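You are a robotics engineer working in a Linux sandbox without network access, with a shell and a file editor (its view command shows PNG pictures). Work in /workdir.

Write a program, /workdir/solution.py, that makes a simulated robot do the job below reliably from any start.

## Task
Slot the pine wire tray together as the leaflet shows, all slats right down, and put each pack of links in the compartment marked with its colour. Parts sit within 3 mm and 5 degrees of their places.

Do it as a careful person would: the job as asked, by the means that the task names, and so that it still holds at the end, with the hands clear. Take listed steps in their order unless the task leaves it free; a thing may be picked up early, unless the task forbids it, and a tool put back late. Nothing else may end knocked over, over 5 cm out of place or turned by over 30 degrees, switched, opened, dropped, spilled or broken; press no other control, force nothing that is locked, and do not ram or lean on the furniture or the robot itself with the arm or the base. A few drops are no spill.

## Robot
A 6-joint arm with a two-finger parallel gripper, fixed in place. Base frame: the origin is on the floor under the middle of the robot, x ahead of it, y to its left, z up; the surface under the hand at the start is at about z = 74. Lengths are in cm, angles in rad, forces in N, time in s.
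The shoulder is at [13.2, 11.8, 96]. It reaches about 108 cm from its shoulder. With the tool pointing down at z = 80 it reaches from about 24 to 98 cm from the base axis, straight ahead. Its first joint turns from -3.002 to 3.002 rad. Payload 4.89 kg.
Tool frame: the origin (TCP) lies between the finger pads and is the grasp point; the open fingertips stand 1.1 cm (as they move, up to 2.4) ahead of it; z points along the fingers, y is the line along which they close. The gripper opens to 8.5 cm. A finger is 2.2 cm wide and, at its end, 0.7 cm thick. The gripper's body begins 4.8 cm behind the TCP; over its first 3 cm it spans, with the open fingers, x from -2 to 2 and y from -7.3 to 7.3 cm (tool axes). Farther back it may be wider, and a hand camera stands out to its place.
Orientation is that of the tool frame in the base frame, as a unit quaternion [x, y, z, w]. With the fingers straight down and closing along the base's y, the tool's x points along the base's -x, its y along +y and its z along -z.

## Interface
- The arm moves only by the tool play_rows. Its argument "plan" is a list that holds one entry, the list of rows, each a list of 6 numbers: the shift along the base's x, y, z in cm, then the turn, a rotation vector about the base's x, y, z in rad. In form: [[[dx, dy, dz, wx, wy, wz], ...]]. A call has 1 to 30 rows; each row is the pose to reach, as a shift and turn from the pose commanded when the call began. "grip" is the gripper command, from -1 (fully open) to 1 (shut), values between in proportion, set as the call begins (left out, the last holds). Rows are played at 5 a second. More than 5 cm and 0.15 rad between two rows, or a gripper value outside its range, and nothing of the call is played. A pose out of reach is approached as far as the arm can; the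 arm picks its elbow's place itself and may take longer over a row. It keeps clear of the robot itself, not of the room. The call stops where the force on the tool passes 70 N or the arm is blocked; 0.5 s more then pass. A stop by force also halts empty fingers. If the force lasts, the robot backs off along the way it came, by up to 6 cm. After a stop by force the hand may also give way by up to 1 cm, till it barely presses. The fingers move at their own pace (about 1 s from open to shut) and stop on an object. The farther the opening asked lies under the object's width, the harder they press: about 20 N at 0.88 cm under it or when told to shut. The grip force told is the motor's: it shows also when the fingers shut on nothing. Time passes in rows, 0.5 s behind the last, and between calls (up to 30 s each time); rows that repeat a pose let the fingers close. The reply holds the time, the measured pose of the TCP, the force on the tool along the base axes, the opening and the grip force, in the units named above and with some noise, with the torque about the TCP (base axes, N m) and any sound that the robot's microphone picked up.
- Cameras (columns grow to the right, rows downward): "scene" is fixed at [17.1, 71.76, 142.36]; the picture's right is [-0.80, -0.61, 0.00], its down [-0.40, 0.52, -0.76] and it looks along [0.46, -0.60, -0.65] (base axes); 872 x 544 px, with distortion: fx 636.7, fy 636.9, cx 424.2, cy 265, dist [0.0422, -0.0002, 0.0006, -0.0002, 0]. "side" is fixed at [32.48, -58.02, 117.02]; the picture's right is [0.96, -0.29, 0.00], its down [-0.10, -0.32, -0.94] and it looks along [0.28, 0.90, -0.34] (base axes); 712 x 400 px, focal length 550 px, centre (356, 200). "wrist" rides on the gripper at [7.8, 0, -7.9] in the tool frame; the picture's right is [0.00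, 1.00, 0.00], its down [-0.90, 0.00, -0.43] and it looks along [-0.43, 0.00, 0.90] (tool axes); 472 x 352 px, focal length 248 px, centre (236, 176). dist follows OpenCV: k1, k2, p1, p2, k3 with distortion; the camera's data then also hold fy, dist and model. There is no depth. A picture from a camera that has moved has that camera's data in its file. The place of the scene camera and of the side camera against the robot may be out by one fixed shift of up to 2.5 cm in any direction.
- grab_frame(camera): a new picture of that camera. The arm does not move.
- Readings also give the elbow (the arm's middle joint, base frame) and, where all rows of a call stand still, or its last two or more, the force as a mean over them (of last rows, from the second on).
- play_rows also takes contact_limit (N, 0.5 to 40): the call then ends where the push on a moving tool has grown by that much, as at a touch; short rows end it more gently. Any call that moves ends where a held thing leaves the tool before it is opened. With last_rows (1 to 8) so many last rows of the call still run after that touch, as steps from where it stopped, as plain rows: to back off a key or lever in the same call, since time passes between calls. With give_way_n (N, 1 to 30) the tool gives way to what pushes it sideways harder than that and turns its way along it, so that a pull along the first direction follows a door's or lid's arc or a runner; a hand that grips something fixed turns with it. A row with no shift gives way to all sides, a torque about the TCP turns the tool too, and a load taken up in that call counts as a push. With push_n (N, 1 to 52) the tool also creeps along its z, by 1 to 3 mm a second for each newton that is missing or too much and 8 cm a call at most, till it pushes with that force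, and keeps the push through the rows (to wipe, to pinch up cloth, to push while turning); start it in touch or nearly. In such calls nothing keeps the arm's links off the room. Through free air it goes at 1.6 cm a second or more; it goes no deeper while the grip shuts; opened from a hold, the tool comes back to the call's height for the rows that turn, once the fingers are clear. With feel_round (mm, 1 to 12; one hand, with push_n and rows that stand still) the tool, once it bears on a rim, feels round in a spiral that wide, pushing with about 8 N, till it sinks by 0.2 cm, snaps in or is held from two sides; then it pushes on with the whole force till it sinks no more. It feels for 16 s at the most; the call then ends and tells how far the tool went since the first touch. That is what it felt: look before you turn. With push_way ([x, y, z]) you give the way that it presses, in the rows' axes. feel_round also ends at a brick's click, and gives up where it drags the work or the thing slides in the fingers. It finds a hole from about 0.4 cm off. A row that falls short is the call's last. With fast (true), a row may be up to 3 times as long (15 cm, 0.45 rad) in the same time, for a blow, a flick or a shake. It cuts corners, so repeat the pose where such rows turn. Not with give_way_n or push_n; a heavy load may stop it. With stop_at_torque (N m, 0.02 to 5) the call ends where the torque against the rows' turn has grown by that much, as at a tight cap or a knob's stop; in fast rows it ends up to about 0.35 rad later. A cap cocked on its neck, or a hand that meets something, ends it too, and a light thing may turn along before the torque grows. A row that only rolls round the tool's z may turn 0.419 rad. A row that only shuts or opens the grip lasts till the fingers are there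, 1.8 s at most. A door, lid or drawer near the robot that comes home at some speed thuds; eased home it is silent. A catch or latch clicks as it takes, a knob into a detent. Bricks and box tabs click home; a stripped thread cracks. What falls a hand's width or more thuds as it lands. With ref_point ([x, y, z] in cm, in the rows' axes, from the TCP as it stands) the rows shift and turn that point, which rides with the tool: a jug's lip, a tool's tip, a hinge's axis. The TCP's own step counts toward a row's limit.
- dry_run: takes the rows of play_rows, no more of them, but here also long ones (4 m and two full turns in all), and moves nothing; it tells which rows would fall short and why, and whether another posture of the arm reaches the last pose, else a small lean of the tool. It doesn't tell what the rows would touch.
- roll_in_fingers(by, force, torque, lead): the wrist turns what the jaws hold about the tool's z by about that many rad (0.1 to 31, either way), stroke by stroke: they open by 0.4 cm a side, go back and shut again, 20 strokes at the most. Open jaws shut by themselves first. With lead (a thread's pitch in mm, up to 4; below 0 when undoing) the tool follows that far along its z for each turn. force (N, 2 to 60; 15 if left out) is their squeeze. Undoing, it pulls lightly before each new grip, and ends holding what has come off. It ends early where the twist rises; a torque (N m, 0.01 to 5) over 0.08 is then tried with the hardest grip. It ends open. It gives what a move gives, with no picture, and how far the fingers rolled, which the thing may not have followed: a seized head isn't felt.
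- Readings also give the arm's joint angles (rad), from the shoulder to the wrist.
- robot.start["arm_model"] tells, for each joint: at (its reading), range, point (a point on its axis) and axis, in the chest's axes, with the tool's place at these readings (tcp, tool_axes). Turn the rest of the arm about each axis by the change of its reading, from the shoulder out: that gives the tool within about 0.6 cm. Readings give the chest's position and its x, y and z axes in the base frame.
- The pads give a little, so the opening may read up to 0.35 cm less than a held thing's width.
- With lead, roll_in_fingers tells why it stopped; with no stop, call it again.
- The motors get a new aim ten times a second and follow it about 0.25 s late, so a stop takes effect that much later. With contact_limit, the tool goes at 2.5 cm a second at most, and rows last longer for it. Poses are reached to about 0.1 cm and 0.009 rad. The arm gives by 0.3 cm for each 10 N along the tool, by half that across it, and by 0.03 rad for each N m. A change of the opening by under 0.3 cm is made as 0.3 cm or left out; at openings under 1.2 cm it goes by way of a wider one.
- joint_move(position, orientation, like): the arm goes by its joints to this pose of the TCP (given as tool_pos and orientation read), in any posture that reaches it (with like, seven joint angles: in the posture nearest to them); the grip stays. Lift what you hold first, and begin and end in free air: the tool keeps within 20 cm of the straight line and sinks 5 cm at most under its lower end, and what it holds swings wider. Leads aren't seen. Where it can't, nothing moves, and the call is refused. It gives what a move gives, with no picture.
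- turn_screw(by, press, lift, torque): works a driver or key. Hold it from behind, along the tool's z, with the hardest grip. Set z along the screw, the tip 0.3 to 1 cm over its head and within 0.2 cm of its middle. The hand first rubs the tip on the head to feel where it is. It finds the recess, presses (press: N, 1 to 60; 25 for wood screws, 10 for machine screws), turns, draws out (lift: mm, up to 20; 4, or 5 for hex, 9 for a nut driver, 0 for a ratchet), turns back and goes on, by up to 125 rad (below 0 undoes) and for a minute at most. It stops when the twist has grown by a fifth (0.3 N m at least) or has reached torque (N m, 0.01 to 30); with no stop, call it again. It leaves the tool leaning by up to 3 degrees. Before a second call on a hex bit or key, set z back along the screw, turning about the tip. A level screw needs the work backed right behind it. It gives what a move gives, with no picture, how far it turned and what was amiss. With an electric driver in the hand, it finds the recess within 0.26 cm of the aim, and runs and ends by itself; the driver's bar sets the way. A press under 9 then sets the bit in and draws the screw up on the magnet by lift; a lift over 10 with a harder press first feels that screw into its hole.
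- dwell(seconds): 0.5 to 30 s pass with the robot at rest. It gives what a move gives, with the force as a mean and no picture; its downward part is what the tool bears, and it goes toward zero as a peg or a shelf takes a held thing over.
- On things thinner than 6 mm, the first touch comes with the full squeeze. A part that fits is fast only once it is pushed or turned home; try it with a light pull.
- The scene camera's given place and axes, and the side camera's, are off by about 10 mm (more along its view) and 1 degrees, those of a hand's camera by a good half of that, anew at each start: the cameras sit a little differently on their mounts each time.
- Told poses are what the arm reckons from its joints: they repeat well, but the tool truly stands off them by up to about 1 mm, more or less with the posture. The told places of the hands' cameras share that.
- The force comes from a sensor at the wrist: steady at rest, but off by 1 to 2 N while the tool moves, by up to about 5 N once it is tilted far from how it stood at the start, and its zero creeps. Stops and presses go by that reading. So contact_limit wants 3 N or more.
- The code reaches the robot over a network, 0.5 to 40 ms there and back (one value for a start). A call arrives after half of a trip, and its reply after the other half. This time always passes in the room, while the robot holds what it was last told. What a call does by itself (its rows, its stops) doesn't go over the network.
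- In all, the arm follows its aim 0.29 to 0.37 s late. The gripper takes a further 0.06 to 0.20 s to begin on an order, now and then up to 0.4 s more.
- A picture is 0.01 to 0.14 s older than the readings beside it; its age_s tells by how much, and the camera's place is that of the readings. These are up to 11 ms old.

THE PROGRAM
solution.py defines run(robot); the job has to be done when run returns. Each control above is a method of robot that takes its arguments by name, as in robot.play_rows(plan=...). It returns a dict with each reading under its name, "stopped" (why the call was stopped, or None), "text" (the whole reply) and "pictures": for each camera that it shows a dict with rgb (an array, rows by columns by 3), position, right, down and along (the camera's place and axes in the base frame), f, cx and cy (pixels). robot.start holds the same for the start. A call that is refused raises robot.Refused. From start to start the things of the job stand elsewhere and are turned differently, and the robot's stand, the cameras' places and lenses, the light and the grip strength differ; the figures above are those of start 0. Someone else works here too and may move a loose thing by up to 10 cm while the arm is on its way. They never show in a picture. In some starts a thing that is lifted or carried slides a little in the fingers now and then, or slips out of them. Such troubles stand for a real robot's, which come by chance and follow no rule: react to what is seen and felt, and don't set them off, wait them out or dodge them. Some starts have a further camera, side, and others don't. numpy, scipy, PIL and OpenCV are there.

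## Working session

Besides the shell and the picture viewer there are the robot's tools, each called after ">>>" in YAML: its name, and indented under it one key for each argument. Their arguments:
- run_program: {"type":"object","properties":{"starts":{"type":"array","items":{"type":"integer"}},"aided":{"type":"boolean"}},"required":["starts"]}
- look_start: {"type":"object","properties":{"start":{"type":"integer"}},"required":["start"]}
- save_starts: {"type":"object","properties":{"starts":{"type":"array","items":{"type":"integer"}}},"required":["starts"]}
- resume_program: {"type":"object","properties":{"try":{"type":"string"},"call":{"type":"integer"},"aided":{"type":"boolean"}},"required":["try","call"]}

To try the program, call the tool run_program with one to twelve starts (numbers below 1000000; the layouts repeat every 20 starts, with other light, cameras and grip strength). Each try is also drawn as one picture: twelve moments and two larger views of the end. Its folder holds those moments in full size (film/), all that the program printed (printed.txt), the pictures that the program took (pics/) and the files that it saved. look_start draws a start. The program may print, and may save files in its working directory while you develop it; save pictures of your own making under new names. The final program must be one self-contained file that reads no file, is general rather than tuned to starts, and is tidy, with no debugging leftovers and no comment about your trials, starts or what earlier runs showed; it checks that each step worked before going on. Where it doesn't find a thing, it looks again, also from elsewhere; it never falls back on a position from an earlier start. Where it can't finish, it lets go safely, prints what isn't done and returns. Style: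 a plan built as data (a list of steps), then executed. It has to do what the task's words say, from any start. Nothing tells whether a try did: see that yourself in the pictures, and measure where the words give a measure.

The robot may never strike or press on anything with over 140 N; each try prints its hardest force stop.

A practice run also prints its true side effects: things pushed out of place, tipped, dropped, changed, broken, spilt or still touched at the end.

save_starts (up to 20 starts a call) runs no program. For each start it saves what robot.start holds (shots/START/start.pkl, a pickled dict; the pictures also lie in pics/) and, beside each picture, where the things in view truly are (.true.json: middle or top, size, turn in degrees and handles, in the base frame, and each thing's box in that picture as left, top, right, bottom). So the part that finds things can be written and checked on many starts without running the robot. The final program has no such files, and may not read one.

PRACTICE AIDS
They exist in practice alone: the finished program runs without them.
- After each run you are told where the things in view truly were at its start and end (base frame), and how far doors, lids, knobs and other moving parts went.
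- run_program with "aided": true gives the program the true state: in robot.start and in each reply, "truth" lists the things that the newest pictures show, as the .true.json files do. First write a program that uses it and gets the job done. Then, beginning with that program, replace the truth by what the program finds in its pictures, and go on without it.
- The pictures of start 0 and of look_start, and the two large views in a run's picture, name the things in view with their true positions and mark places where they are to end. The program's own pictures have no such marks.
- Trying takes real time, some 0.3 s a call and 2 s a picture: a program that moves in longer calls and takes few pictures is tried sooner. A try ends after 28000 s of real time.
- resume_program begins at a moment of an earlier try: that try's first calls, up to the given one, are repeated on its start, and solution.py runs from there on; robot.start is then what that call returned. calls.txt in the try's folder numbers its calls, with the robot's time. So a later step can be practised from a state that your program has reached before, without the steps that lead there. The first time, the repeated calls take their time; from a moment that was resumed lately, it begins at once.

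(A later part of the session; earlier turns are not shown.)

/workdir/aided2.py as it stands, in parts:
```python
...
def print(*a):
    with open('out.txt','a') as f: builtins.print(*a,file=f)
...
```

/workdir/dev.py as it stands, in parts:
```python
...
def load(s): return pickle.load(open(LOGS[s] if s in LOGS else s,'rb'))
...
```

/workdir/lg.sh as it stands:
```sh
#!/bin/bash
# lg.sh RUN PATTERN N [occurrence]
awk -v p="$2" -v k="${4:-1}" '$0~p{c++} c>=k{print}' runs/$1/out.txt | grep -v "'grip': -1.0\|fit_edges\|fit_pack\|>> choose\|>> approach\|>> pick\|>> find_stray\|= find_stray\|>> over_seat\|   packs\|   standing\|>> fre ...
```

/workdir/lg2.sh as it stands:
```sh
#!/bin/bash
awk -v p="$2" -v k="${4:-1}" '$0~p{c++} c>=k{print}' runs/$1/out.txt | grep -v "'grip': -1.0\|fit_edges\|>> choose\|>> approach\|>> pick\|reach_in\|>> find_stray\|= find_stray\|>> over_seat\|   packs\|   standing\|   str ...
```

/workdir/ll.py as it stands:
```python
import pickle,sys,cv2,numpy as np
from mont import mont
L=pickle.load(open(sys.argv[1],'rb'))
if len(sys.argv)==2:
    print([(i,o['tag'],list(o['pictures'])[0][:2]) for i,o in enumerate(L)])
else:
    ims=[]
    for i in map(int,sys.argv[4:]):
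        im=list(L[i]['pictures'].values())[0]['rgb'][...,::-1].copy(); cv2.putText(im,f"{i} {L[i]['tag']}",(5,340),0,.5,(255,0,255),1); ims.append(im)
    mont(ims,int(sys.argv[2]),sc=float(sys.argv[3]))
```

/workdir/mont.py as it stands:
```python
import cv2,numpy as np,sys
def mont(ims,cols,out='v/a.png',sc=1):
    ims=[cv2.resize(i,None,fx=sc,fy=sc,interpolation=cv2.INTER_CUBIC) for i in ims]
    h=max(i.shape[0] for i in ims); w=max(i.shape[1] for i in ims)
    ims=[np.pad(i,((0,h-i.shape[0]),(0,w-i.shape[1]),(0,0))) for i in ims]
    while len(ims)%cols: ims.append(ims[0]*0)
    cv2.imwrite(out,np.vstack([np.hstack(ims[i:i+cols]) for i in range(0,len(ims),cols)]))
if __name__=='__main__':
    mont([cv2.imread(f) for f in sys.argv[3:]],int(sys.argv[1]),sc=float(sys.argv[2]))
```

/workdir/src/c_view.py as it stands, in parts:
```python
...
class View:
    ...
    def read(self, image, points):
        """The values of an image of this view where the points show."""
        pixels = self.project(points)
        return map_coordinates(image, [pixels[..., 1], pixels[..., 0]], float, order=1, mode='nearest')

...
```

View /workdir/runs/027_start520/film.png

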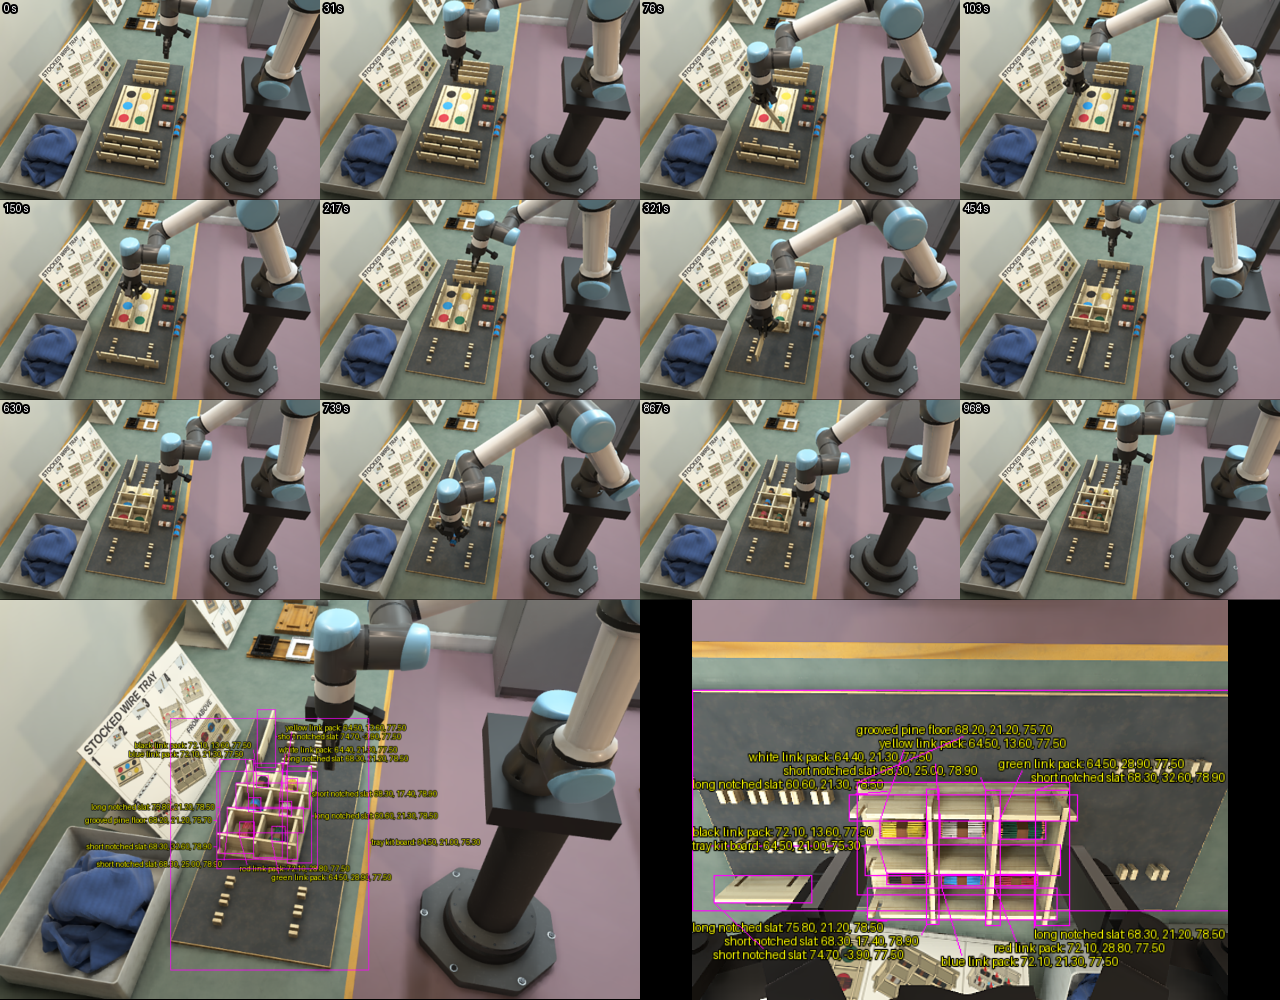

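```bash
cd /workdir && cat > an5.py <<'EOF'
import re,sys,glob
for f in sorted(sum([glob.glob(f'runs/{r}_start*/out.txt') for r in sys.argv[1:]],[])):
    L=open(f).read().split('\n'); out=[]
    for i,l in enumerate(L):
        if l.startswith('>> gauge_slat short'):
            js=[j for j in range(i,min(i+25,len(L))) if '= over_seat' in L[j]]
            if len(js)<2: continue
            home=float(re.search(r'<\S+ \S+ ([\d.]+)',L[js[1]]).group(1)); hs=[]
            for j in range(js[1]+2,js[1]+8):
                if "'cont': 8" in L[j] or "'push'" in L[j]: hs.append(float(re.search(r'<\S+ \S+ ([\d.]+)',L[j]).group(1))-home)
                else: break
            out.append(' '.join(f'{h:.1f}' for h in hs))
    print(f[5:17],' | '.join(out))
EOF
python an5.py 021 027 018 019 020 017 016; ls runs | cut -c1-3 | uniq -c | tr '\n' ' '; python ll.py runs/027_start520/log.pkl 2 1.5 27 28 35 48
```

```text
016_start0/o 
016_start13/ 
016_start2/o 
016_start8/o 
017_start0/o -0.0 | -0.0 | 0.0 | 0.0
017_start13/ 0.0 | 0.0 | -0.0 | 0.0
017_start2/o 0.0 | 0.0
017_start8/o 
018_start1/o 
018_start10/ 
018_start12/ -0.0 | 0.2 | -0.0 | 0.0
018_start15/ -0.0 | -0.0 | -0.0
018_start18/ -0.0 | -0.0 | -0.0 | -0.0
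018_start8/o 
019_start1/o 
020_start1/o -0.0 | -0.0 | -0.0 | 0.0
020_start10/ -0.0 | -0.0 | 0.0 | 3.2 3.2 1.4 0.0
020_start15/ 0.0 | 0.0 | -0.0 | 0.0
020_start16/ 
020_start4/o 2.0 1.9 1.5 0.2 | -0.0 | -0.0 | -0.0
020_start8/o 0.0 | 0.0 | 0.0 | -0.0
021_start100 2.0 0.8 0.1 | -0.0 | 0.0 | 0.0
021_start121 -0.0 | 0.0 | 0.0 | -0.0
021_start142 -0.0 | -0.0 | -0.0 | -0.0
021_start163 0.0 | -0.0 | 0.0 | 3.1 -0.0
021_start184 -0.0 | 0.0 | 0.0 | 2.1 0.0
021_start205 0.0 | 0.0 | 0.0 | 0.0
021_start226 0.0 | -0.0 | -0.0 | -0.0
021_start247 0.0 | -0.0 | 0.0 | 0.0
021_start268 0.0 | 0.0 | -0.0 | 0.4 0.3 0.3 0.3 | -0.0
021_start289 0.0 | -0.0 | 0.0 | -0.0
021_start310 0.0 | 0.0 | -0.0 | 0.0
021_start331 0.0 | -0.0 | 3.2 2.3 0.1 | 0.0
027_start478 0.0 | -0.0 | 0.0 | 0.0
027_start499 0.0 | 0.0 | -0.0 | -0.0
027_start520 0.0 | 3.2 3.2 3.2 3.2 | 3.2 0.0 | 3.1 3.1 3.1 1.1 | -0.0
027_start562 0.0 | -0.0 | 0.0 | 0.3 0.3 0.3 0.2
      1 002       1 003       1 004       4 005       8 006       1 007       1 008       2 009      12 010       2 011       2 012       8 013       4 014       1 015       4 016       4 017       6 018       1 019       6 020      12 021       1 022       1 023       1 024       1 025      12 026       4 027 
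```

View /workdir/v/a.png

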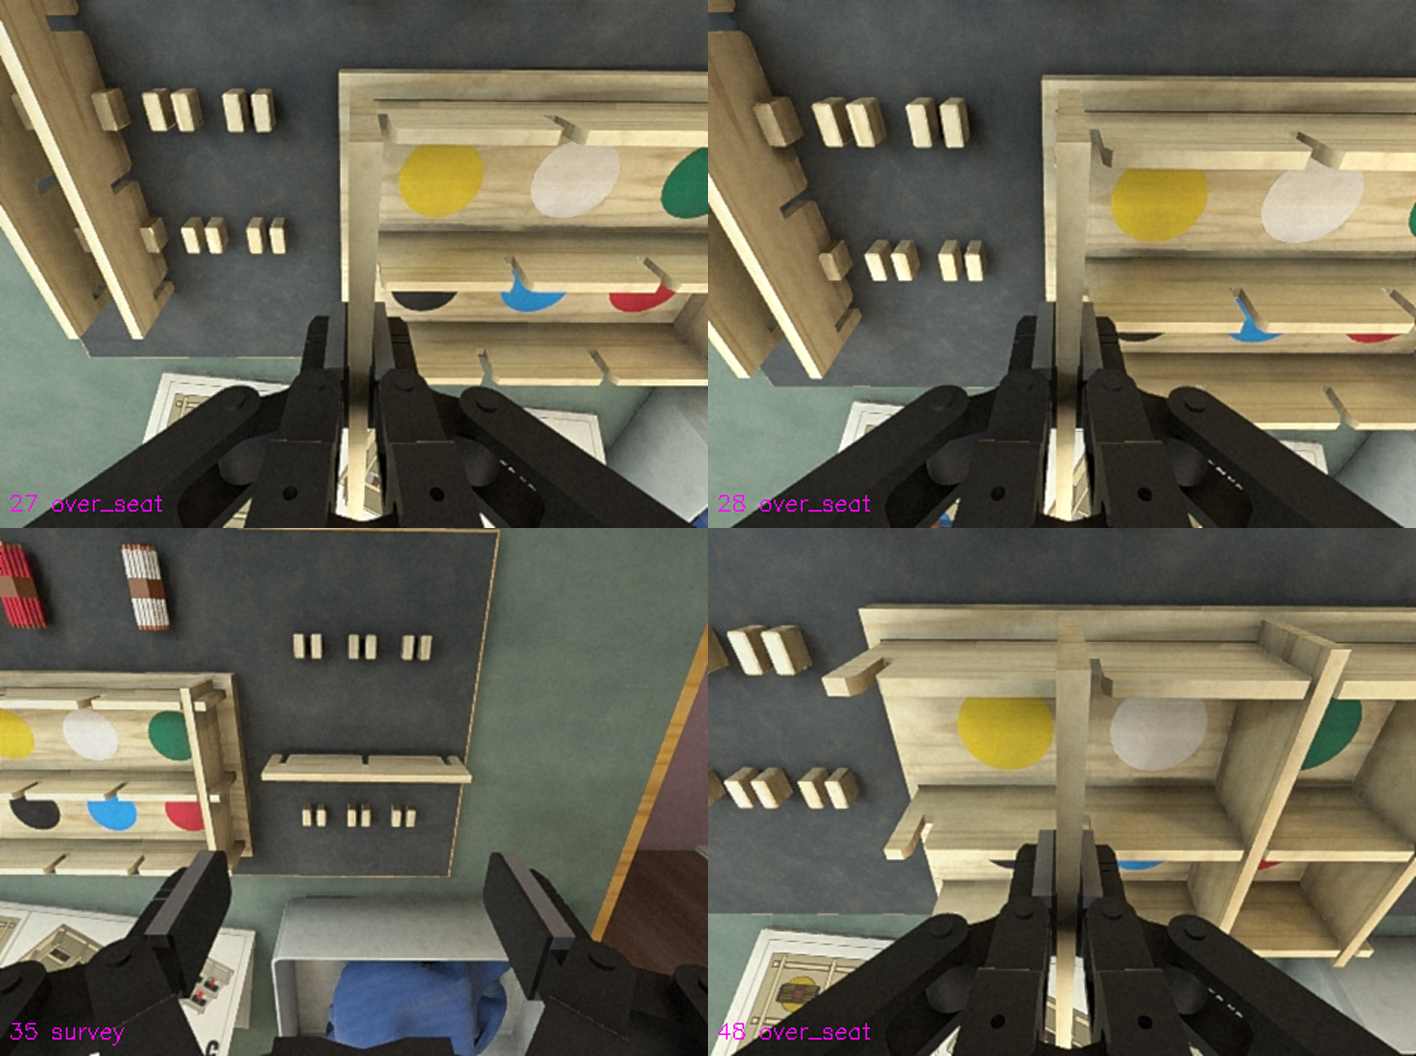

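```bash
cd /workdir && python - <<'EOF'
import pickle
L=pickle.load(open('runs/027_start520/log.pkl','rb'))
for i in (14,17,20,23,24,25,26,27,28,30,44,45,47,48,50):
    print(i,L[i]['tag'],[(t['name'][:5],t['centre'],t['yaw'],t['tilt']) for t in L[i]['truth'] if ('slat' in t['name'] and t['centre'][2]>78.2) or 'floor' in t['name']])
print([t for t in L[30]['truth'] if 'slat' in t['name']][0])
EOF
./lg.sh 027_start520 ">> slot_slat" 200 1 | grep "over_seat\|pic\|'cont': 8\|push\|locate_st"; sed -n 1,60p src/d_find.py
```

```text
14 locate_standing [('groov', [68.0, 21.0, 75.7], -90.0, 0)]
17 locate_standing [('long ', [75.6, 21.0, 78.5], -90.0, 0), ('groov', [68.0, 21.0, 75.7], -90.0, 0)]
20 locate_standing [('long ', [75.6, 21.0, 78.5], -90.0, 0), ('long ', [68.0, 21.0, 78.5], -90.0, 0), ('groov', [68.0, 21.0, 75.7], -90.0, 0)]
23 locate_standing [('long ', [75.6, 21.0, 78.5], -90.0, 0), ('long ', [68.0, 21.0, 78.5], -90.0, 0), ('long ', [60.4, 21.0, 78.5], 90.0, 0), ('groov', [68.0, 21.0, 75.7], -90.0, 0)]
24 over_seat [('long ', [75.6, 21.0, 78.5], -90.0, 0), ('long ', [68.0, 21.0, 78.5], -90.0, 0), ('long ', [60.4, 21.0, 78.5], 90.0, 0), ('short', [67.1, 31.4, 87.6], -90.0, 0), ('groov', [68.0, 21.0, 75.7], -90.0, 0)]
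25 over_seat [('long ', [75.6, 21.0, 78.5], -90.0, 0), ('long ', [68.0, 21.0, 78.5], -90.0, 0), ('long ', [60.4, 21.0, 78.5], 90.0, 0), ('short', [67.1, 31.4, 84.3], -90.0, 0), ('groov', [68.0, 21.0, 75.7], -90.0, 0)]
26 locate_standing [('long ', [75.6, 21.0, 78.5], -90.0, 0), ('long ', [68.0, 21.0, 78.5], -90.0, 0), ('long ', [60.4, 21.0, 78.5], 90.0, 0), ('short', [68.1, 32.4, 78.9], -90.0, 0), ('groov', [68.0, 21.0, 75.7], -90.0, 0)]
27 over_seat [('long ', [75.6, 21.0, 78.5], -90.0, 0), ('long ', [68.0, 21.0, 78.5], -90.0, 0), ('long ', [60.4, 21.0, 78.5], 90.0, 0), ('short', [68.1, 32.4, 78.9], -90.0, 0), ('short', [67.0, 8.6, 87.5], -90.0, 0), ('groov', [68.0, 21.0, 75.7], -90.0, 0)]
28 over_seat [('long ', [75.6, 21.0, 78.5], -90.0, 0), ('long ', [68.0, 21.0, 78.5], -90.0, 0), ('long ', [60.4, 21.0, 78.5], 90.0, 0), ('short', [68.1, 32.4, 78.9], -90.0, 0), ('short', [67.1, 8.7, 84.4], -90.0, 0), ('groov', [68.0, 21.0, 75.7], -90.0, 0)]
30 survey [('long ', [75.7, 21.1, 78.5], -90.0, 0), ('long ', [68.1, 21.0, 78.5], -90.0, 0), ('long ', [60.5, 21.1, 78.5], 90.0, 0), ('short', [68.1, 32.5, 78.9], -90.0, 0), ('groov', [68.1, 21.1, 75.7], -90.0, 0)]
44 over_seat [('long ', [75.7, 21.1, 78.5], -90.0, 0), ('long ', [68.1, 21.0, 78.5], -90.0, 0), ('long ', [60.5, 21.1, 78.5], 90.0, 0), ('short', [68.1, 32.5, 78.9], -90.0, 0), ('short', [67.1, 23.9, 87.6], -90.0, 0), ('groov', [68.1, 21.1, 75.7], -90.0, 0)]
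45 over_seat [('long ', [75.7, 21.1, 78.5], -90.0, 0), ('long ', [68.1, 21.0, 78.5], -90.0, 0), ('long ', [60.5, 21.1, 78.5], 90.0, 0), ('short', [68.1, 32.5, 78.9], -90.0, 0), ('short', [67.1, 23.9, 84.4], -90.0, 0), ('groov', [68.1, 21.1, 75.7], -90.0, 0)]
47 over_seat [('long ', [75.7, 21.1, 78.5], -90.0, 0), ('long ', [68.1, 21.1, 78.5], -90.0, 0), ('long ', [60.5, 21.1, 78.5], 90.0, 0), ('short', [68.1, 32.5, 78.9], -90.0, 0), ('short', [68.0, 24.9, 78.9], -90.0, 0), ('short', [67.0, 16.3, 87.5], -90.0, 0), ('groov', [68.1, 21.1, 75.7], -90.0, 0)]
48 over_seat [('long ', [75.7, 21.1, 78.5], -90.0, 0), ('long ', [68.1, 21.1, 78.5], -90.0, 0), ('long ', [60.5, 21.1, 78.5], 90.0, 0), ('short', [68.1, 32.5, 78.9], -90.0, 0), ('short', [68.1, 24.9, 78.9], -90.0, 0), ('short', [67.1, 16.4, 84.4], -90.0, 0), ('groov', [68.1, 21.1, 75.7], -90.0, 0)]
50 survey [('long ', [75.8, 21.2, 78.5], -90.0, 0), ('long ', [68.2, 21.2, 78.9], -90.0, 2), ('long ', [60.6, 21.2, 78.5], 90.0, 0), ('short', [68.2, 32.6, 78.9], -90.0, 1), ('short', [68.2, 25.0, 79.1], -90.0, 1), ('groov', [68.2, 21.2, 75.7], -90.0, 0)]
{'name': 'long notched slat', 'centre': [75.7, 21.1, 78.5], 'size': [25.4, 0.6, 5.8], 'yaw': -90.0, 'tilt': 0, 'foot_top_z': [75.6, 81.4]}
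>> locate_standing (long slat <64.63 41.03 77.83|-0.0 0.0 0.0>)
#35 pic 14  long [64.5, 41.0, 77.9] yaw 0.0 tilt 0 inhand [ -0.18  -0.1  -10.94]
= locate_standing <64.54 41.00 77.83|-0.3 0.0 0.0>
#46 pic 15  long [74.6, 20.1, 87.9] yaw -90.0 tilt 0 inhand [-0.09 -0.03 -1.9 ]
= over_seat <74.67 19.98 80.43|-90.1 0.0 0.0>
#50 pic 16  long [74.6, 20.1, 79.8] yaw -90.0 tilt 0 inhand [-0.05 -0.1  -1.91]
= over_seat <75.66 20.95 80.42|-90.1 0.0 0.0>
#52 t=93.4 <75.68 20.91 80.42|-90.0 0.2 -0.1> F[-1.0, -0.6, 6.4] w0.6 {'cont': 8} 
>> locate_standing (long slat <64.65 45.52 77.83|-0.0 0.0 0.0>)
#62 pic 17  long [64.5, 45.5, 77.9] yaw 0.0 tilt 0 inhand [-1.800e-01  1.000e-02 -1.087e+01]
= locate_standing <64.56 45.50 77.83|-0.2 0.0 0.0>
#73 pic 18  long [67.0, 20.1, 87.9] yaw -90.0 tilt 0 inhand [-0.15 -0.06 -1.92]
= over_seat <67.07 19.93 80.37|-90.3 0.0 0.0>
#77 pic 19  long [67.0, 20.1, 79.8] yaw -90.0 tilt 0 inhand [-0.13 -0.11 -1.89]
= over_seat <68.04 20.91 80.41|-90.3 0.0 0.0>
#79 t=146.4 <68.05 20.90 80.41|-90.1 0.1 -0.1> F[0.1, -0.4, 1.2] w0.6 {'cont': 8} STOP : 
>> locate_standing (long slat <64.64 50.02 77.83|-0.1 0.0 0.0>)
#89 pic 20  long [64.5, 50.0, 77.9] yaw 0.0 tilt 0 inhand [ -0.16   0.08 -10.87]
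= locate_standing <64.56 50.02 77.83|-0.2 0.0 0.0>
#100 pic 21  long [59.4, 20.0, 87.9] yaw 90.0 tilt 0 inhand [-0.03  0.05 -1.86]
= over_seat <59.49 20.07 80.40|89.8 0.0 0.0>
#104 pic 22  long [59.5, 20.1, 79.8] yaw 90.0 tilt 0 inhand [ 0.05  0.07 -1.91]
= over_seat <60.49 21.06 80.44|89.8 0.0 0.0>
#106 t=198.5 <60.47 21.02 80.42|89.8 0.2 -0.2> F[-0.1, 0.2, 0.3] w0.6 {'cont': 8} STOP : 
>> locate_standing (short slat <64.55 3.01 77.43|-0.0 0.0 0.0>)
#116 pic 23  short [64.5, 3.0, 77.5] yaw -90.0 tilt 0 inhand [ -0.05  -0.05 -10.83]
= locate_standing <64.58 2.99 77.43|-0.2 0.0 0.0>
#126 pic 24  short [67.1, 31.4, 87.6] yaw -90.0 tilt 0 inhand [ 1.53  0.03 -1.82]
= over_seat <65.23 31.41 80.44|-0.2 -10.0 0.0>
#130 pic 25  short [67.1, 31.4, 84.3] yaw -90.0 tilt 0 inhand [ 1.52  0.02 -1.81]
= over_seat <66.22 32.39 80.42|-0.3 -10.0 -0.0>
#132 t=250.7 <66.26 32.36 80.43|-0.2 -9.9 0.1> F[0.4, -0.7, -0.1] w0.6 {'cont': 8} STOP 2: 
>> locate_standing (short slat <64.53 -1.01 77.43|-0.1 0.0 0.0>)
#142 pic 26  short [64.5, -1.0, 77.5] yaw -90.0 tilt 0 inhand [ -0.1    0.05 -10.91]
= locate_standing <64.57 -1.03 77.43|-0.2 0.0 0.0>
#151 pic 27  short [67.0, 8.6, 87.5] yaw -90.0 tilt 0 inhand [ 1.47  0.07 -1.77]
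= over_seat <65.30 8.64 80.36|-0.3 -10.0 0.0>
def read_dots(view, plate):
    """The place on the plate of the dot of each colour."""
    hue, saturation, value = view.hsv
    likeness = {colour: saturation * np.cos((hue - HUES[colour][0]) * DEG) for colour in HUES if colour != 'band'}
    dots = {}
    for colour, image in {**likeness, 'black': -value, 'white': value}.items():
        dots[colour] = max((dot for dot in DOTS if dot not in dots.values()),
                           key=lambda dot: view.read(image, carried(plate, level_grid((*dot, 0), 1, 2))).mean())
    return dots


def white_balance(view, plate):
    """Gains for red, green and blue that take the cast out of the slate-grey mat by the plate."""
    mat = carried(plate, list(product((-12, -11, 11, 12), spread(-14, 14, 0.3), [-PLATE[2]])))
    gains = (0.96, 1.0, 1.04) / np.median([view.read(channel, mat) for channel in cv2.split(view.rgb)], 1)
    return np.clip(gains / gains[1], 0.8, 1.25)


def plan_view(views, grid, image_of):
    """The mean of what the views show on a level grid; NaN where none of them sees it."""
    weights = [view.sees(grid) / norm(grid - view.camera[:3, 3], axis=-1) ** 2 for view in views]
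    total = sum(weight * view.read(image_of(view), grid) for weight, view in zip(weights, views))
    return np.float32(total / np.where(sum(weights) > 0, sum(weights), np.nan))


def seek_edges(views, edges, near):
    """The rough pose, slid or turned some way from a given one, in which a model's edges show best."""
    per_cm, reach, extent = 4, 12, 17
    bins = np.arange(-extent * per_cm - 0.5, extent * per_cm + 1) / per_cm
    yaws = np.arange(-45, 46, 1) * DEG
    scores = np.zeros((len(yaws), *level_grid(0, reach, per_cm).shape[:2]))
    for z in np.unique(edges[:, 0, 2].round(2)):
        grid = carried(near, level_grid((0, 0, z), reach + extent, per_cm))
        slopes = np.gradient(plan_view(views, grid, lambda view: np.log(view.pale + 20)))[::-1]
        for yaw, score in zip(yaws, scores):
            points, outward = carried(pose(yaw=yaw), edges[abs(edges[:, 0, 2] - z) < 0.01]).swapaxes(0, 1)
            for slope, weights in zip(slopes, outward.T):
                kernel = np.histogram2d(points[:, 1], points[:, 0], bins, weights=weights)[0]
                score -= cv2.matchTemplate(np.nan_to_num(np.tanh(12 * slope)), np.float32(kernel), cv2.TM_CCORR)
    turn, row, column = np.unravel_index(scores.argmax(), scores.shape)
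    return near @ pose(*level_grid(0, reach, per_cm)[row, column], yaws[turn])


def find_board(views, level):
    """The pose of the board's top near a pose on it, known by the thin wooden line round its mat, or None."""
    per_cm, radius = 5, 52
    steps = np.arange(-radius * per_cm, radius * per_cm + 1) / per_cm
    plan = plan_view(views, carried(level, level_grid(0, radius, per_cm)), lambda view: np.log(view.rgb[..., 0] + 20))
    best, found = 0.5, None
    for yaw in np.arange(-15, 15.1, 0.25) * DEG:
        turned = turned_plan(plan, yaw)
        scores, middle = [], []
        for image, size in ((turned, BOARD[0]), (turned.T, BOARD[1])):
            line = image - np.maximum(np.roll(image, 3, 1), np.roll(image, -3, 1))
            share = (line > 0.05).sum(0) / np.clip(np.isfinite(line).sum(0), 100, per_cm * (sum(BOARD[:2]) - size))
            both = np.sqrt(np.prod([np.interp(steps + side * size / 2, steps, share, 0, 0) for side in (-1, 1)], 0))
            scores.append(both.max())
            middle.append(steps[both.argmax()])
        if np.mean(scores) > best:
            best, found = np.mean(scores), level @ pose(*middle, yaw=yaw)
```

```bash
cd /workdir && grep -n ">> stock_pack\|PRINT" runs/027_start478/out.txt | head -20; ./lg2.sh 027_start478 ">> stock_pack" 110 5
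```

```text
110:PRINT slot in the far long slat: the long slat has slid in the fingers
563:>> stock_pack <3.80 7.60 1.12|90.0 0.0 0.0>
622:>> stock_pack <3.80 0.00 1.12|90.0 0.0 0.0>
676:>> stock_pack <3.80 -7.60 1.12|90.0 0.0 0.0>
731:>> stock_pack <-3.80 7.60 1.12|90.0 0.0 0.0>
788:>> stock_pack <-3.80 0.00 1.12|90.0 0.0 0.0>
822:PRINT put its pack in the near middle compartment: a move was cut short (stopped in row 15: the held thing left the tool; the commanded pose is now the measured one)
908:>> stock_pack <-3.80 0.00 1.12|90.0 0.0 0.0>
983:PRINT put its pack in the near middle compartment: a move was cut short (stopped in row 4: the held thing left the tool; the commanded pose is now the measured one)
1069:>> stock_pack <-3.80 0.00 1.12|90.0 0.0 0.0>
1078:PRINT put its pack in the near middle compartment: the white pack is not where it was
1163:>> stock_pack <-3.80 0.00 1.12|90.0 0.0 0.0>
1172:PRINT put its pack in the near middle compartment: the white pack is not where it was
1257:>> stock_pack <-3.80 0.00 1.12|90.0 0.0 0.0>
1266:PRINT put its pack in the near middle compartment: the white pack is not where it was
1351:>> stock_pack <-3.80 0.00 1.12|90.0 0.0 0.0>
1359:PRINT put its pack in the near middle compartment: the white pack is not where it was
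1444:>> stock_pack <-3.80 0.00 1.12|90.0 0.0 0.0>
1453:PRINT put its pack in the near middle compartment: the white pack is not where it was
1538:>> stock_pack <-3.80 0.00 1.12|90.0 0.0 0.0>
>> stock_pack <-3.80 0.00 1.12|90.0 0.0 0.0>
#363 pic 65  yellow [62.5, 13.5, 76.1] yaw 0.0 tilt 0 inhand [  7.5    4.46 -11.26]
= fit_pack white (<54.54 27.71 74.93|-94.6 0.0 0.0> 0.93)
= fit_pack white (<54.54 27.72 75.11|-94.7 0.0 0.0> 0.91)
= locate_pack white <54.54 27.72 75.11|-94.7 0.0 0.0>
>> fetch_pack white <54.54 27.72 75.11|-94.7 0.0 0.0> <-3.80 0.00 1.12|90.0 0.0 0.0>
= choose_grasp (0.00 ..<54.54 27.72 77.16|85.3 0.0 0.0> <-3.80 0.00 1.12|90.0 0.0 0.0>)
#364 <55.10 26.94 87.37|63.5 0.2 -0.4> F[-0.1, -0.2, -0.2] w3.55 {'grip': 0.15} 
#365 <54.55 27.72 87.34|85.2 0.4 -0.4> F[-0.4, -0.4, -0.1] w3.55 {'grip': 0.15} 
#366 <54.53 27.69 81.65|85.2 0.4 -0.4> F[-0.1, 0.5, 0.7] w3.55 {} 
#367 pic 66  white [54.5, 27.7, 75.1] yaw 85.0 tilt 0 inhand [ 0.05  0.08 -6.55]
= fit_pack white (<54.49 27.66 75.11|-95.2 0.0 0.0> 0.88)
#368 <54.59 27.70 77.83|85.2 0.4 -0.4> F[-0.1, 0.4, -0.1] w3.55 {'cont': 6} 
#369 <54.57 27.71 77.06|85.2 0.4 -0.4> F[0.2, 0.1, 0.3] w3.55 {'cont': 4} 
#370 <54.58 27.70 77.07|85.2 0.1 -0.1> F[-0.6, -0.1, 0.3] w2.57 {'grip': 1.0} 
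#371 <54.58 27.72 80.09|85.2 0.1 -0.1> F[-0.4, 0.2, -1.3] w2.57 {} 
>> put_in <-3.80 0.00 1.12|90.0 0.0 0.0>
#372 <54.58 27.69 86.34|85.2 0.1 -0.1> F[0.1, 0.2, -1.1] w2.57 {} 
#373 <65.81 23.96 86.36|87.7 0.4 -0.1> F[0.4, 0.6, -0.4] w0.0 {} STOP 5: the held thing left the to
PRINT put its pack in the near middle compartment: a move was cut short (stopped in row 15: the held thing left the tool; the comm
#374 <65.81 23.93 87.38|87.7 0.4 -0.3> F[-0.8, 0.4, -1.2] w0.0 {} 
>> survey
#375 <65.82 23.93 94.88|87.7 0.4 -0.3> F[-0.8, 0.5, -0.2] w0.0 {} 
#389 pic 73  short [78.1, 32.4, 78.9] yaw -90.0 tilt 0 inhand [  6.14 -12.6  -21.45]
>> scan_for_upended
= scan_for_upended _
#449 pic 103  white [66.5, 24.4, 76.1] yaw 87.0 tilt 60 inhand [  7.53 -11.61 -14.33]
>> stock_pack <-3.80 0.00 1.12|90.0 0.0 0.0>
#453 pic 105  long [70.4, 21.1, 78.5] yaw 90.0 tilt 0 inhand [-3.11 -0.81 -9.63]
= fit_pack white (<66.49 24.42 75.86|-93.4 0.0 0.0> 0.86)
= fit_pack white (<66.49 24.45 76.11|-93.4 0.0 0.0> 0.86)
= locate_pack white <66.49 24.45 76.11|-93.4 0.0 0.0>
>> fetch_pack white <66.49 24.45 76.11|-93.4 0.0 0.0> <-3.80 0.00 1.12|90.0 0.0 0.0>
= choose_grasp (1.16 ..<66.44 23.47 78.15|86.6 -5.0 0.0> <-3.80 0.00 1.12|90.0 0.0 0.0>)
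= choose_grasp (0.00 ..<66.49 24.45 77.47|-3.4 0.0 0.0> None)
#454 <66.46 24.40 87.39|-3.4 -0.1 -0.1> F[-0.6, -0.3, -0.6] w6.98 {'grip': -0.65} 
#455 <66.47 24.41 82.00|-3.4 -0.1 -0.1> F[-0.9, -0.3, 0.1] w6.98 {} 
#456 pic 106  white [66.5, 24.4, 76.1] yaw 87.0 tilt 60 inhand [ 0.02  0.   -5.9 ]
= fit_pack white (<66.50 24.40 76.11|-93.5 0.0 0.0> 0.94)
#457 <66.48 24.40 78.14|-3.4 -0.1 -0.1> F[0.1, -0.2, 0.5] w6.98 {'cont': 6} 
#458 <66.50 24.40 77.15|-3.4 -0.1 -0.1> F[-0.1, 0.3, -0.1] w6.98 {'cont': 4} 
#459 <66.50 24.39 77.44|-3.4 -0.1 -0.1> F[-0.3, 0.3, 0.0] w6.98 {} 
#460 <66.50 24.38 77.47|-3.4 -0.1 -0.1> F[-0.1, 0.2, 0.2] w5.81 {'grip': 1.0} 
#461 <66.54 24.44 80.49|-3.4 -0.1 -0.1> F[-0.3, 0.0, -0.6] w5.81 {} 
= free_place <62.42 24.12 76.11|-90.3 0.0 0.0>
#462 <66.50 24.40 86.37|-3.4 -0.1 -0.1> F[0.0, 0.3, -1.8] w5.81 {} 
#463 <62.45 24.09 86.35|-0.3 0.2 -0.3> F[-0.2, -0.6, -0.5] w5.81 {} 
#464 <62.45 24.07 79.98|-0.5 -0.2 0.0> F[0.1, -0.5, -0.8] w5.81 {'cont': 6} 
#465 <62.47 24.10 77.45|-0.5 -0.2 0.0> F[0.5, 0.9, 0.5] w5.81 {'cont': 6} STOP 4: 
>> release 7.00
#466 <62.47 24.09 77.45|-0.5 -0.2 0.0> F[0.1, 0.4, 0.3] w6.98 {'grip': -0.65} 
#467 <62.46 24.08 81.97|-0.5 -0.2 0.0> F[0.3, 0.0, -0.5] w6.98 {} 
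#468 <62.43 24.06 87.41|-0.5 -0.2 0.0> F[-0.7, -0.5, -0.7] w6.98 {} 
#472 pic 108  long [70.4, 21.1, 78.5] yaw 90.0 tilt 0 inhand [-3.02  3.   -9.6 ]
= fit_pack white (<62.49 24.09 75.95|-90.6 0.0 0.0> 0.95)
= fit_pack white (<62.49 24.10 76.11|-90.6 0.0 0.0> 0.94)
= locate_pack white <62.49 24.10 76.11|-90.6 0.0 0.0>
>> fetch_pack white <62.49 24.10 76.11|-90.6 0.0 0.0> <-3.80 0.00 1.12|90.0 0.0 0.0>
= choose_grasp (0.00 ..<62.49 24.10 78.16|89.4 0.0 0.0> <-3.80 0.00 1.12|90.0 0.0 0.0>)
#473 <63.09 23.37 87.44|67.8 -0.1 -0.1> F[0.1, 0.0, 0.4] w3.59 {'grip': 0.15} 
#474 <62.46 24.10 87.37|89.4 -0.1 -0.1> F[-0.5, 0.0, 0.0] w3.59 {'grip': 0.15} 
#475 <62.50 24.09 82.69|89.4 -0.1 -0.1> F[0.0, -0.2, -0.5] w3.59 {} 
#476 pic 109  white [62.4, 24.1, 76.1] yaw 90.0 tilt 60 inhand [-0.    0.11 -6.59]
= fit_pack white (<62.47 24.07 76.11|-90.1 0.0 0.0> 0.90)
#477 <62.48 24.10 78.86|89.4 -0.1 -0.1> F[-0.1, -0.2, 0.4] w3.59 {'cont': 6} 
#478 <62.50 24.10 78.04|89.4 -0.1 -0.1> F[0.4, -0.1, -0.3] w3.59 {'cont': 4} 
#479 <62.50 24.10 78.04|89.4 -0.1 -0.1> F[0.6, -0.2, 0.1] w2.57 {'grip': 1.0} 
#480 <62.45 24.08 81.06|89.4 -0.1 -0.1> F[-0.2, 0.0, -1.0] w2.57 {} 
>> put_in <-3.80 0.00 1.12|90.0 0.0 0.0>
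#481 <62.47 24.09 86.31|89.4 -0.1 -0.2> F[0.0, 0.3, -0.8] w0.0 {} STOP : the held thing left the too
PRINT put its pack in the near middle compartment: a move was cut short (stopped in row 4: the held thing left the tool; the comma
#482 <62.45 24.08 87.35|89.4 -0.1 -0.1> F[0.4, 0.1, 0.2] w0.0 {}  heard: thud
>> survey
#483 <62.44 24.08 94.88|89.4 -0.1 -0.1> F[0.2, 0.5, 0.3] w0.0 {} 
#497 pic 116  short [78.1, 32.4, 78.9] yaw -90.0 tilt 0 inhand [  6.11 -12.57 -21.48]
>> scan_for_upended
= scan_for_upended _
#557 pic 146  green [74.3, 28.6, 77.5] yaw 89.0 tilt 0 inhand [ 15.35  -7.55 -12.84]
>> stock_pack <-3.80 0.00 1.12|90.0 0.0 0.0>
#561 pic 148  red [81.9, 28.6, 77.5] yaw 90.0 tilt 0 inhand [ -4.3    3.32 -11.91]
= fit_pack white (<97.67 27.55 79.77|41.5 0.0 0.0> 0.21)
PRINT put its pack in the near middle compartment: the white pack is not where it was
>> survey
#562 <87.33 28.43 94.86|35.6 -0.0 0.1> F[-0.8, -0.4, -0.2] w8.5 {} 
#576 pic 155  short [78.1, 32.4, 78.9] yaw -90.0 tilt 0 inhand [  6.11 -12.66 -21.45]
>> scan_for_upended
= scan_for_upended _
#636 pic 185  green [74.3, 28.6, 77.5] yaw 89.0 tilt 0 inhand [ 15.29  -7.43 -12.93]
>> stock_pack <-3.80 0.00 1.12|90.0 0.0 0.0>
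#640 pic 187  red [81.9, 28.6, 77.5] yaw 90.0 tilt 0 inhand [ -4.35   3.15 -12.33]
= fit_pack white (<97.73 27.80 79.56|50.7 0.0 0.0> 0.24)
PRINT put its pack in the near middle compartment: the white pack is not where it was
>> survey
#641 <87.36 28.44 94.88|34.6 0.0 0.3> F[-0.3, 0.2, -0.2] w8.5 {} 
#655 pic 194  short [78.1, 32.4, 78.9] yaw -90.0 tilt 0 inhand [  6.15 -12.59 -21.48]
>> scan_for_upended
= scan_for_upended _
#715 pic 224  green [74.3, 28.6, 77.5] yaw 89.0 tilt 0 inhand [ 15.31  -7.44 -12.92]
>> stock_pack <-3.80 0.00 1.12|90.0 0.0 0.0>
#719 pic 226  red [81.9, 28.6, 77.5] yaw 90.0 tilt 0 inhand [ -2.01   2.53 -12.35]
= fit_pack white (<93.69 23.68 85.41|-98.7 0.0 0.0> 0.02)
PRINT put its pack in the near middle compartment: the white pack is not where it was
>> survey
#720 <85.15 28.42 94.86|48.7 -0.0 0.1> F[-0.1, -0.2, -0.9] w8.5 {} 
#734 pic 233  short [78.1, 32.4, 78.9] yaw -90.0 tilt 0 inhand [  6.04 -12.66 -21.43]
>> scan_for_upended
= scan_for_upended _
#794 pic 263  green [74.3, 28.6, 77.5] yaw 89.0 tilt 0 inhand [ 15.22  -7.5  -12.91]
>> stock_pack <-3.80 0.00 1.12|90.0 0.0 0.0>
#798 pic 265  red [81.9, 28.6, 77.5] yaw 90.0 tilt 0 inhand [ -2.6    2.72 -12.24]
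```

```bash
cd /workdir && ./lg2.sh 027_start499 ">> stock_pack" 100 3 | grep -v "scan_for\|>> survey" | head -80
```

```text
>> stock_pack <3.80 -7.60 1.12|90.0 0.0 0.0>
#272 pic 46  white [45.0, 26.4, 75.1] yaw 80.0 tilt 0 inhand [ -3.24   2.05 -12.47]
= fit_pack black (<46.69 19.15 75.06|39.0 0.0 0.0> 0.83)
= fit_pack black (<46.69 19.15 75.04|39.1 0.0 0.0> 0.83)
= fit_pack white (<45.07 26.37 74.92|80.3 0.0 0.0> 0.89)
= fit_pack white (<45.08 26.33 75.04|80.3 0.0 0.0> 0.88)
= locate_pack black <46.69 19.15 75.04|39.1 0.0 0.0>
>> fetch_pack black <46.69 19.15 75.04|39.1 0.0 0.0> <3.80 -7.60 1.12|90.0 0.0 0.0>
= choose_grasp (0.22 ..<45.66 18.31 77.02|39.1 -15.0 0.0> <3.80 -7.60 1.12|90.0 0.0 0.0>)
= choose_grasp (0.00 ..<46.69 19.15 77.10|-50.9 0.0 0.0> None)
#273 <46.77 19.13 87.29|-50.8 -0.2 -0.1> F[0.4, 0.7, -0.3] w7.03 {'grip': -0.65} 
#274 <46.71 19.17 81.55|-50.8 -0.2 -0.1> F[0.4, 1.0, 0.2] w7.03 {} 
#275 pic 47  black [46.7, 19.3, 75.8] yaw -142.0 tilt 17 inhand [-0.12  0.08 -5.75]
= fit_pack black (<46.77 18.87 75.04|29.3 0.0 0.0> 0.92)
#276 <46.73 19.16 77.78|-50.8 -0.2 -0.1> F[0.2, 0.9, 0.5] w7.03 {'cont': 6} 
#277 <46.71 19.16 76.74|-50.8 -0.2 -0.1> F[0.5, 1.1, -0.2] w7.03 {'cont': 4} 
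#278 <46.73 19.16 77.06|-50.8 -0.2 -0.1> F[0.0, 0.5, -0.4] w7.03 {} 
#279 <46.74 19.16 77.09|-50.8 -0.0 -0.1> F[0.2, 0.4, -0.2] w6.17 {'grip': 1.0} 
>> release 7.00
#280 <46.74 19.16 77.09|-50.8 -0.0 -0.1> F[0.1, 0.6, -0.1] w7.03 {'grip': -0.65} 
#281 <46.67 19.16 81.61|-50.8 -0.0 -0.1> F[0.6, 0.8, -0.9] w7.03 {} 
PRINT put its pack in the far right compartment: the fingers did not close on it as they should
#282 <46.73 19.16 87.33|-50.8 -0.0 -0.1> F[0.3, 0.7, -0.8] w7.03 {} 
#283 <46.71 19.16 94.83|-50.8 -0.0 -0.1> F[0.0, 0.4, -0.8] w7.03 {} 
#297 pic 54  short [68.4, 27.3, 78.9] yaw -91.0 tilt 0 inhand [  5.9  -12.45 -21.44]
>> stock_pack <3.80 -7.60 1.12|90.0 0.0 0.0>
#301 pic 56  white [45.0, 26.4, 75.1] yaw 80.0 tilt 0 inhand [ -2.53   1.8  -12.4 ]
= fit_pack black (<46.64 19.09 75.02|39.1 0.0 0.0> 0.82)
= fit_pack black (<46.64 19.09 75.04|39.0 0.0 0.0> 0.81)
= fit_pack white (<45.08 26.37 74.87|80.2 0.0 0.0> 0.90)
= fit_pack white (<45.09 26.31 75.04|80.1 0.0 0.0> 0.89)
= locate_pack black <46.64 19.09 75.04|39.0 0.0 0.0>
>> fetch_pack black <46.64 19.09 75.04|39.0 0.0 0.0> <3.80 -7.60 1.12|90.0 0.0 0.0>
= choose_grasp (0.19 ..<45.61 18.25 77.02|39.0 -15.0 0.0> <3.80 -7.60 1.12|90.0 0.0 0.0>)
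= choose_grasp (0.00 ..<46.64 19.09 77.10|129.0 0.0 0.0> None)
#302 <46.72 19.09 87.29|129.1 -0.3 -0.1> F[0.3, 0.9, 0.1] w7.03 {'grip': -0.65} 
#303 <46.69 19.14 81.56|129.1 -0.3 -0.1> F[0.1, 1.1, -0.1] w7.03 {} 
#304 pic 57  black [46.7, 19.2, 75.8] yaw -142.0 tilt 17 inhand [ 0.01 -0.03 -5.76]
= fit_pack black (<46.35 19.37 75.04|45.2 0.0 0.0> 0.94)
PRINT put its pack in the far right compartment: the black pack has moved
#305 <46.68 19.11 87.29|129.1 -0.4 -0.2> F[0.1, 0.5, -0.4] w7.03 {} 
#306 <46.69 19.11 94.78|129.1 -0.4 -0.2> F[0.3, 0.8, -1.0] w7.03 {} 
#320 pic 64  short [68.4, 27.3, 78.9] yaw -91.0 tilt 0 inhand [  5.89 -12.45 -21.42]
>> stock_pack <3.80 -7.60 1.12|90.0 0.0 0.0>
#324 pic 66  white [45.0, 26.4, 75.1] yaw 80.0 tilt 0 inhand [ -2.56   1.7  -12.36]
= fit_pack black (<46.62 19.11 75.06|39.4 0.0 0.0> 0.83)
= fit_pack black (<46.62 19.11 75.04|39.5 0.0 0.0> 0.83)
= fit_pack white (<45.08 26.36 74.94|80.2 0.0 0.0> 0.90)
= fit_pack white (<45.09 26.32 75.04|80.2 0.0 0.0> 0.89)
= locate_pack black <46.62 19.11 75.04|39.5 0.0 0.0>
>> fetch_pack black <46.62 19.11 75.04|39.5 0.0 0.0> <3.80 -7.60 1.12|90.0 0.0 0.0>
= choose_grasp (0.19 ..<45.60 18.26 77.02|39.5 -15.0 -0.0> <3.80 -7.60 1.12|90.0 0.0 0.0>)
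= choose_grasp (0.00 ..<46.62 19.11 77.10|129.5 0.0 0.0> None)
#325 <46.66 19.16 87.31|129.5 -0.3 -0.0> F[0.2, 1.0, 0.0] w7.03 {'grip': -0.65} 
#326 <46.64 19.14 81.60|129.4 -0.3 -0.0> F[0.1, 0.5, -0.5] w7.03 {} 
#327 pic 67  black [46.7, 19.2, 75.8] yaw -142.0 tilt 17 inhand [-0.02 -0.08 -5.8 ]
= fit_pack black (<46.35 19.41 75.04|45.2 0.0 0.0> 0.94)
PRINT put its pack in the far right compartment: the black pack has moved
#328 <46.60 19.12 87.29|129.4 -0.3 -0.0> F[0.5, 0.7, -0.7] w7.03 {} 
#329 <46.63 19.11 94.85|129.4 -0.2 -0.2> F[0.0, 0.8, -0.8] w7.03 {} 
#343 pic 74  short [68.4, 27.3, 78.9] yaw -91.0 tilt 0 inhand [  5.97 -12.46 -21.37]
>> stock_pack <3.80 -7.60 1.12|90.0 0.0 0.0>
#347 pic 76  white [45.0, 26.4, 75.1] yaw 80.0 tilt 0 inhand [ -2.59   1.74 -12.36]
= fit_pack black (<46.63 19.13 74.96|39.3 0.0 0.0> 0.81)
= fit_pack black (<46.64 19.12 75.04|38.9 0.0 0.0> 0.81)
= fit_pack white (<45.09 26.38 74.92|80.3 0.0 0.0> 0.89)
= fit_pack white (<45.09 26.33 75.04|80.3 0.0 0.0> 0.89)
= locate_pack black <46.64 19.12 75.04|38.9 0.0 0.0>
>> fetch_pack black <46.64 19.12 75.04|38.9 0.0 0.0> <3.80 -7.60 1.12|90.0 0.0 0.0>
= choose_grasp (0.19 ..<45.60 18.28 77.02|38.9 -15.0 0.0> <3.80 -7.60 1.12|90.0 0.0 0.0>)
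= choose_grasp (0.00 ..<46.64 19.12 77.10|128.9 0.0 0.0> None)
#348 <46.65 19.12 87.30|129.1 -0.2 0.1> F[0.5, 1.2, -0.3] w7.03 {'grip': -0.65} 
#349 <46.58 19.13 81.59|129.1 -0.2 0.1> F[0.8, 0.7, 0.0] w7.03 {} 
#350 pic 77  black [46.7, 19.2, 75.8] yaw -142.0 tilt 17 inhand [-0.04 -0.15 -5.79]
= fit_pack black (<46.36 19.39 75.04|45.1 0.0 0.0> 0.94)
#351 <46.60 19.14 77.77|129.1 -0.2 0.1> F[0.1, 0.4, 0.3] w7.03 {'cont': 6} 
#352 <46.60 19.15 76.83|129.1 -0.2 0.1> F[0.2, 0.8, 0.2] w7.03 {'cont': 4} 
#353 <46.59 19.13 77.07|129.1 -0.2 0.1> F[0.4, 1.0, -0.5] w7.03 {} 
#354 <46.59 19.13 77.11|129.1 -0.2 -0.2> F[0.2, 0.8, 2.4] w6.12 {'grip': 1.0} 
>> release 7.00
```

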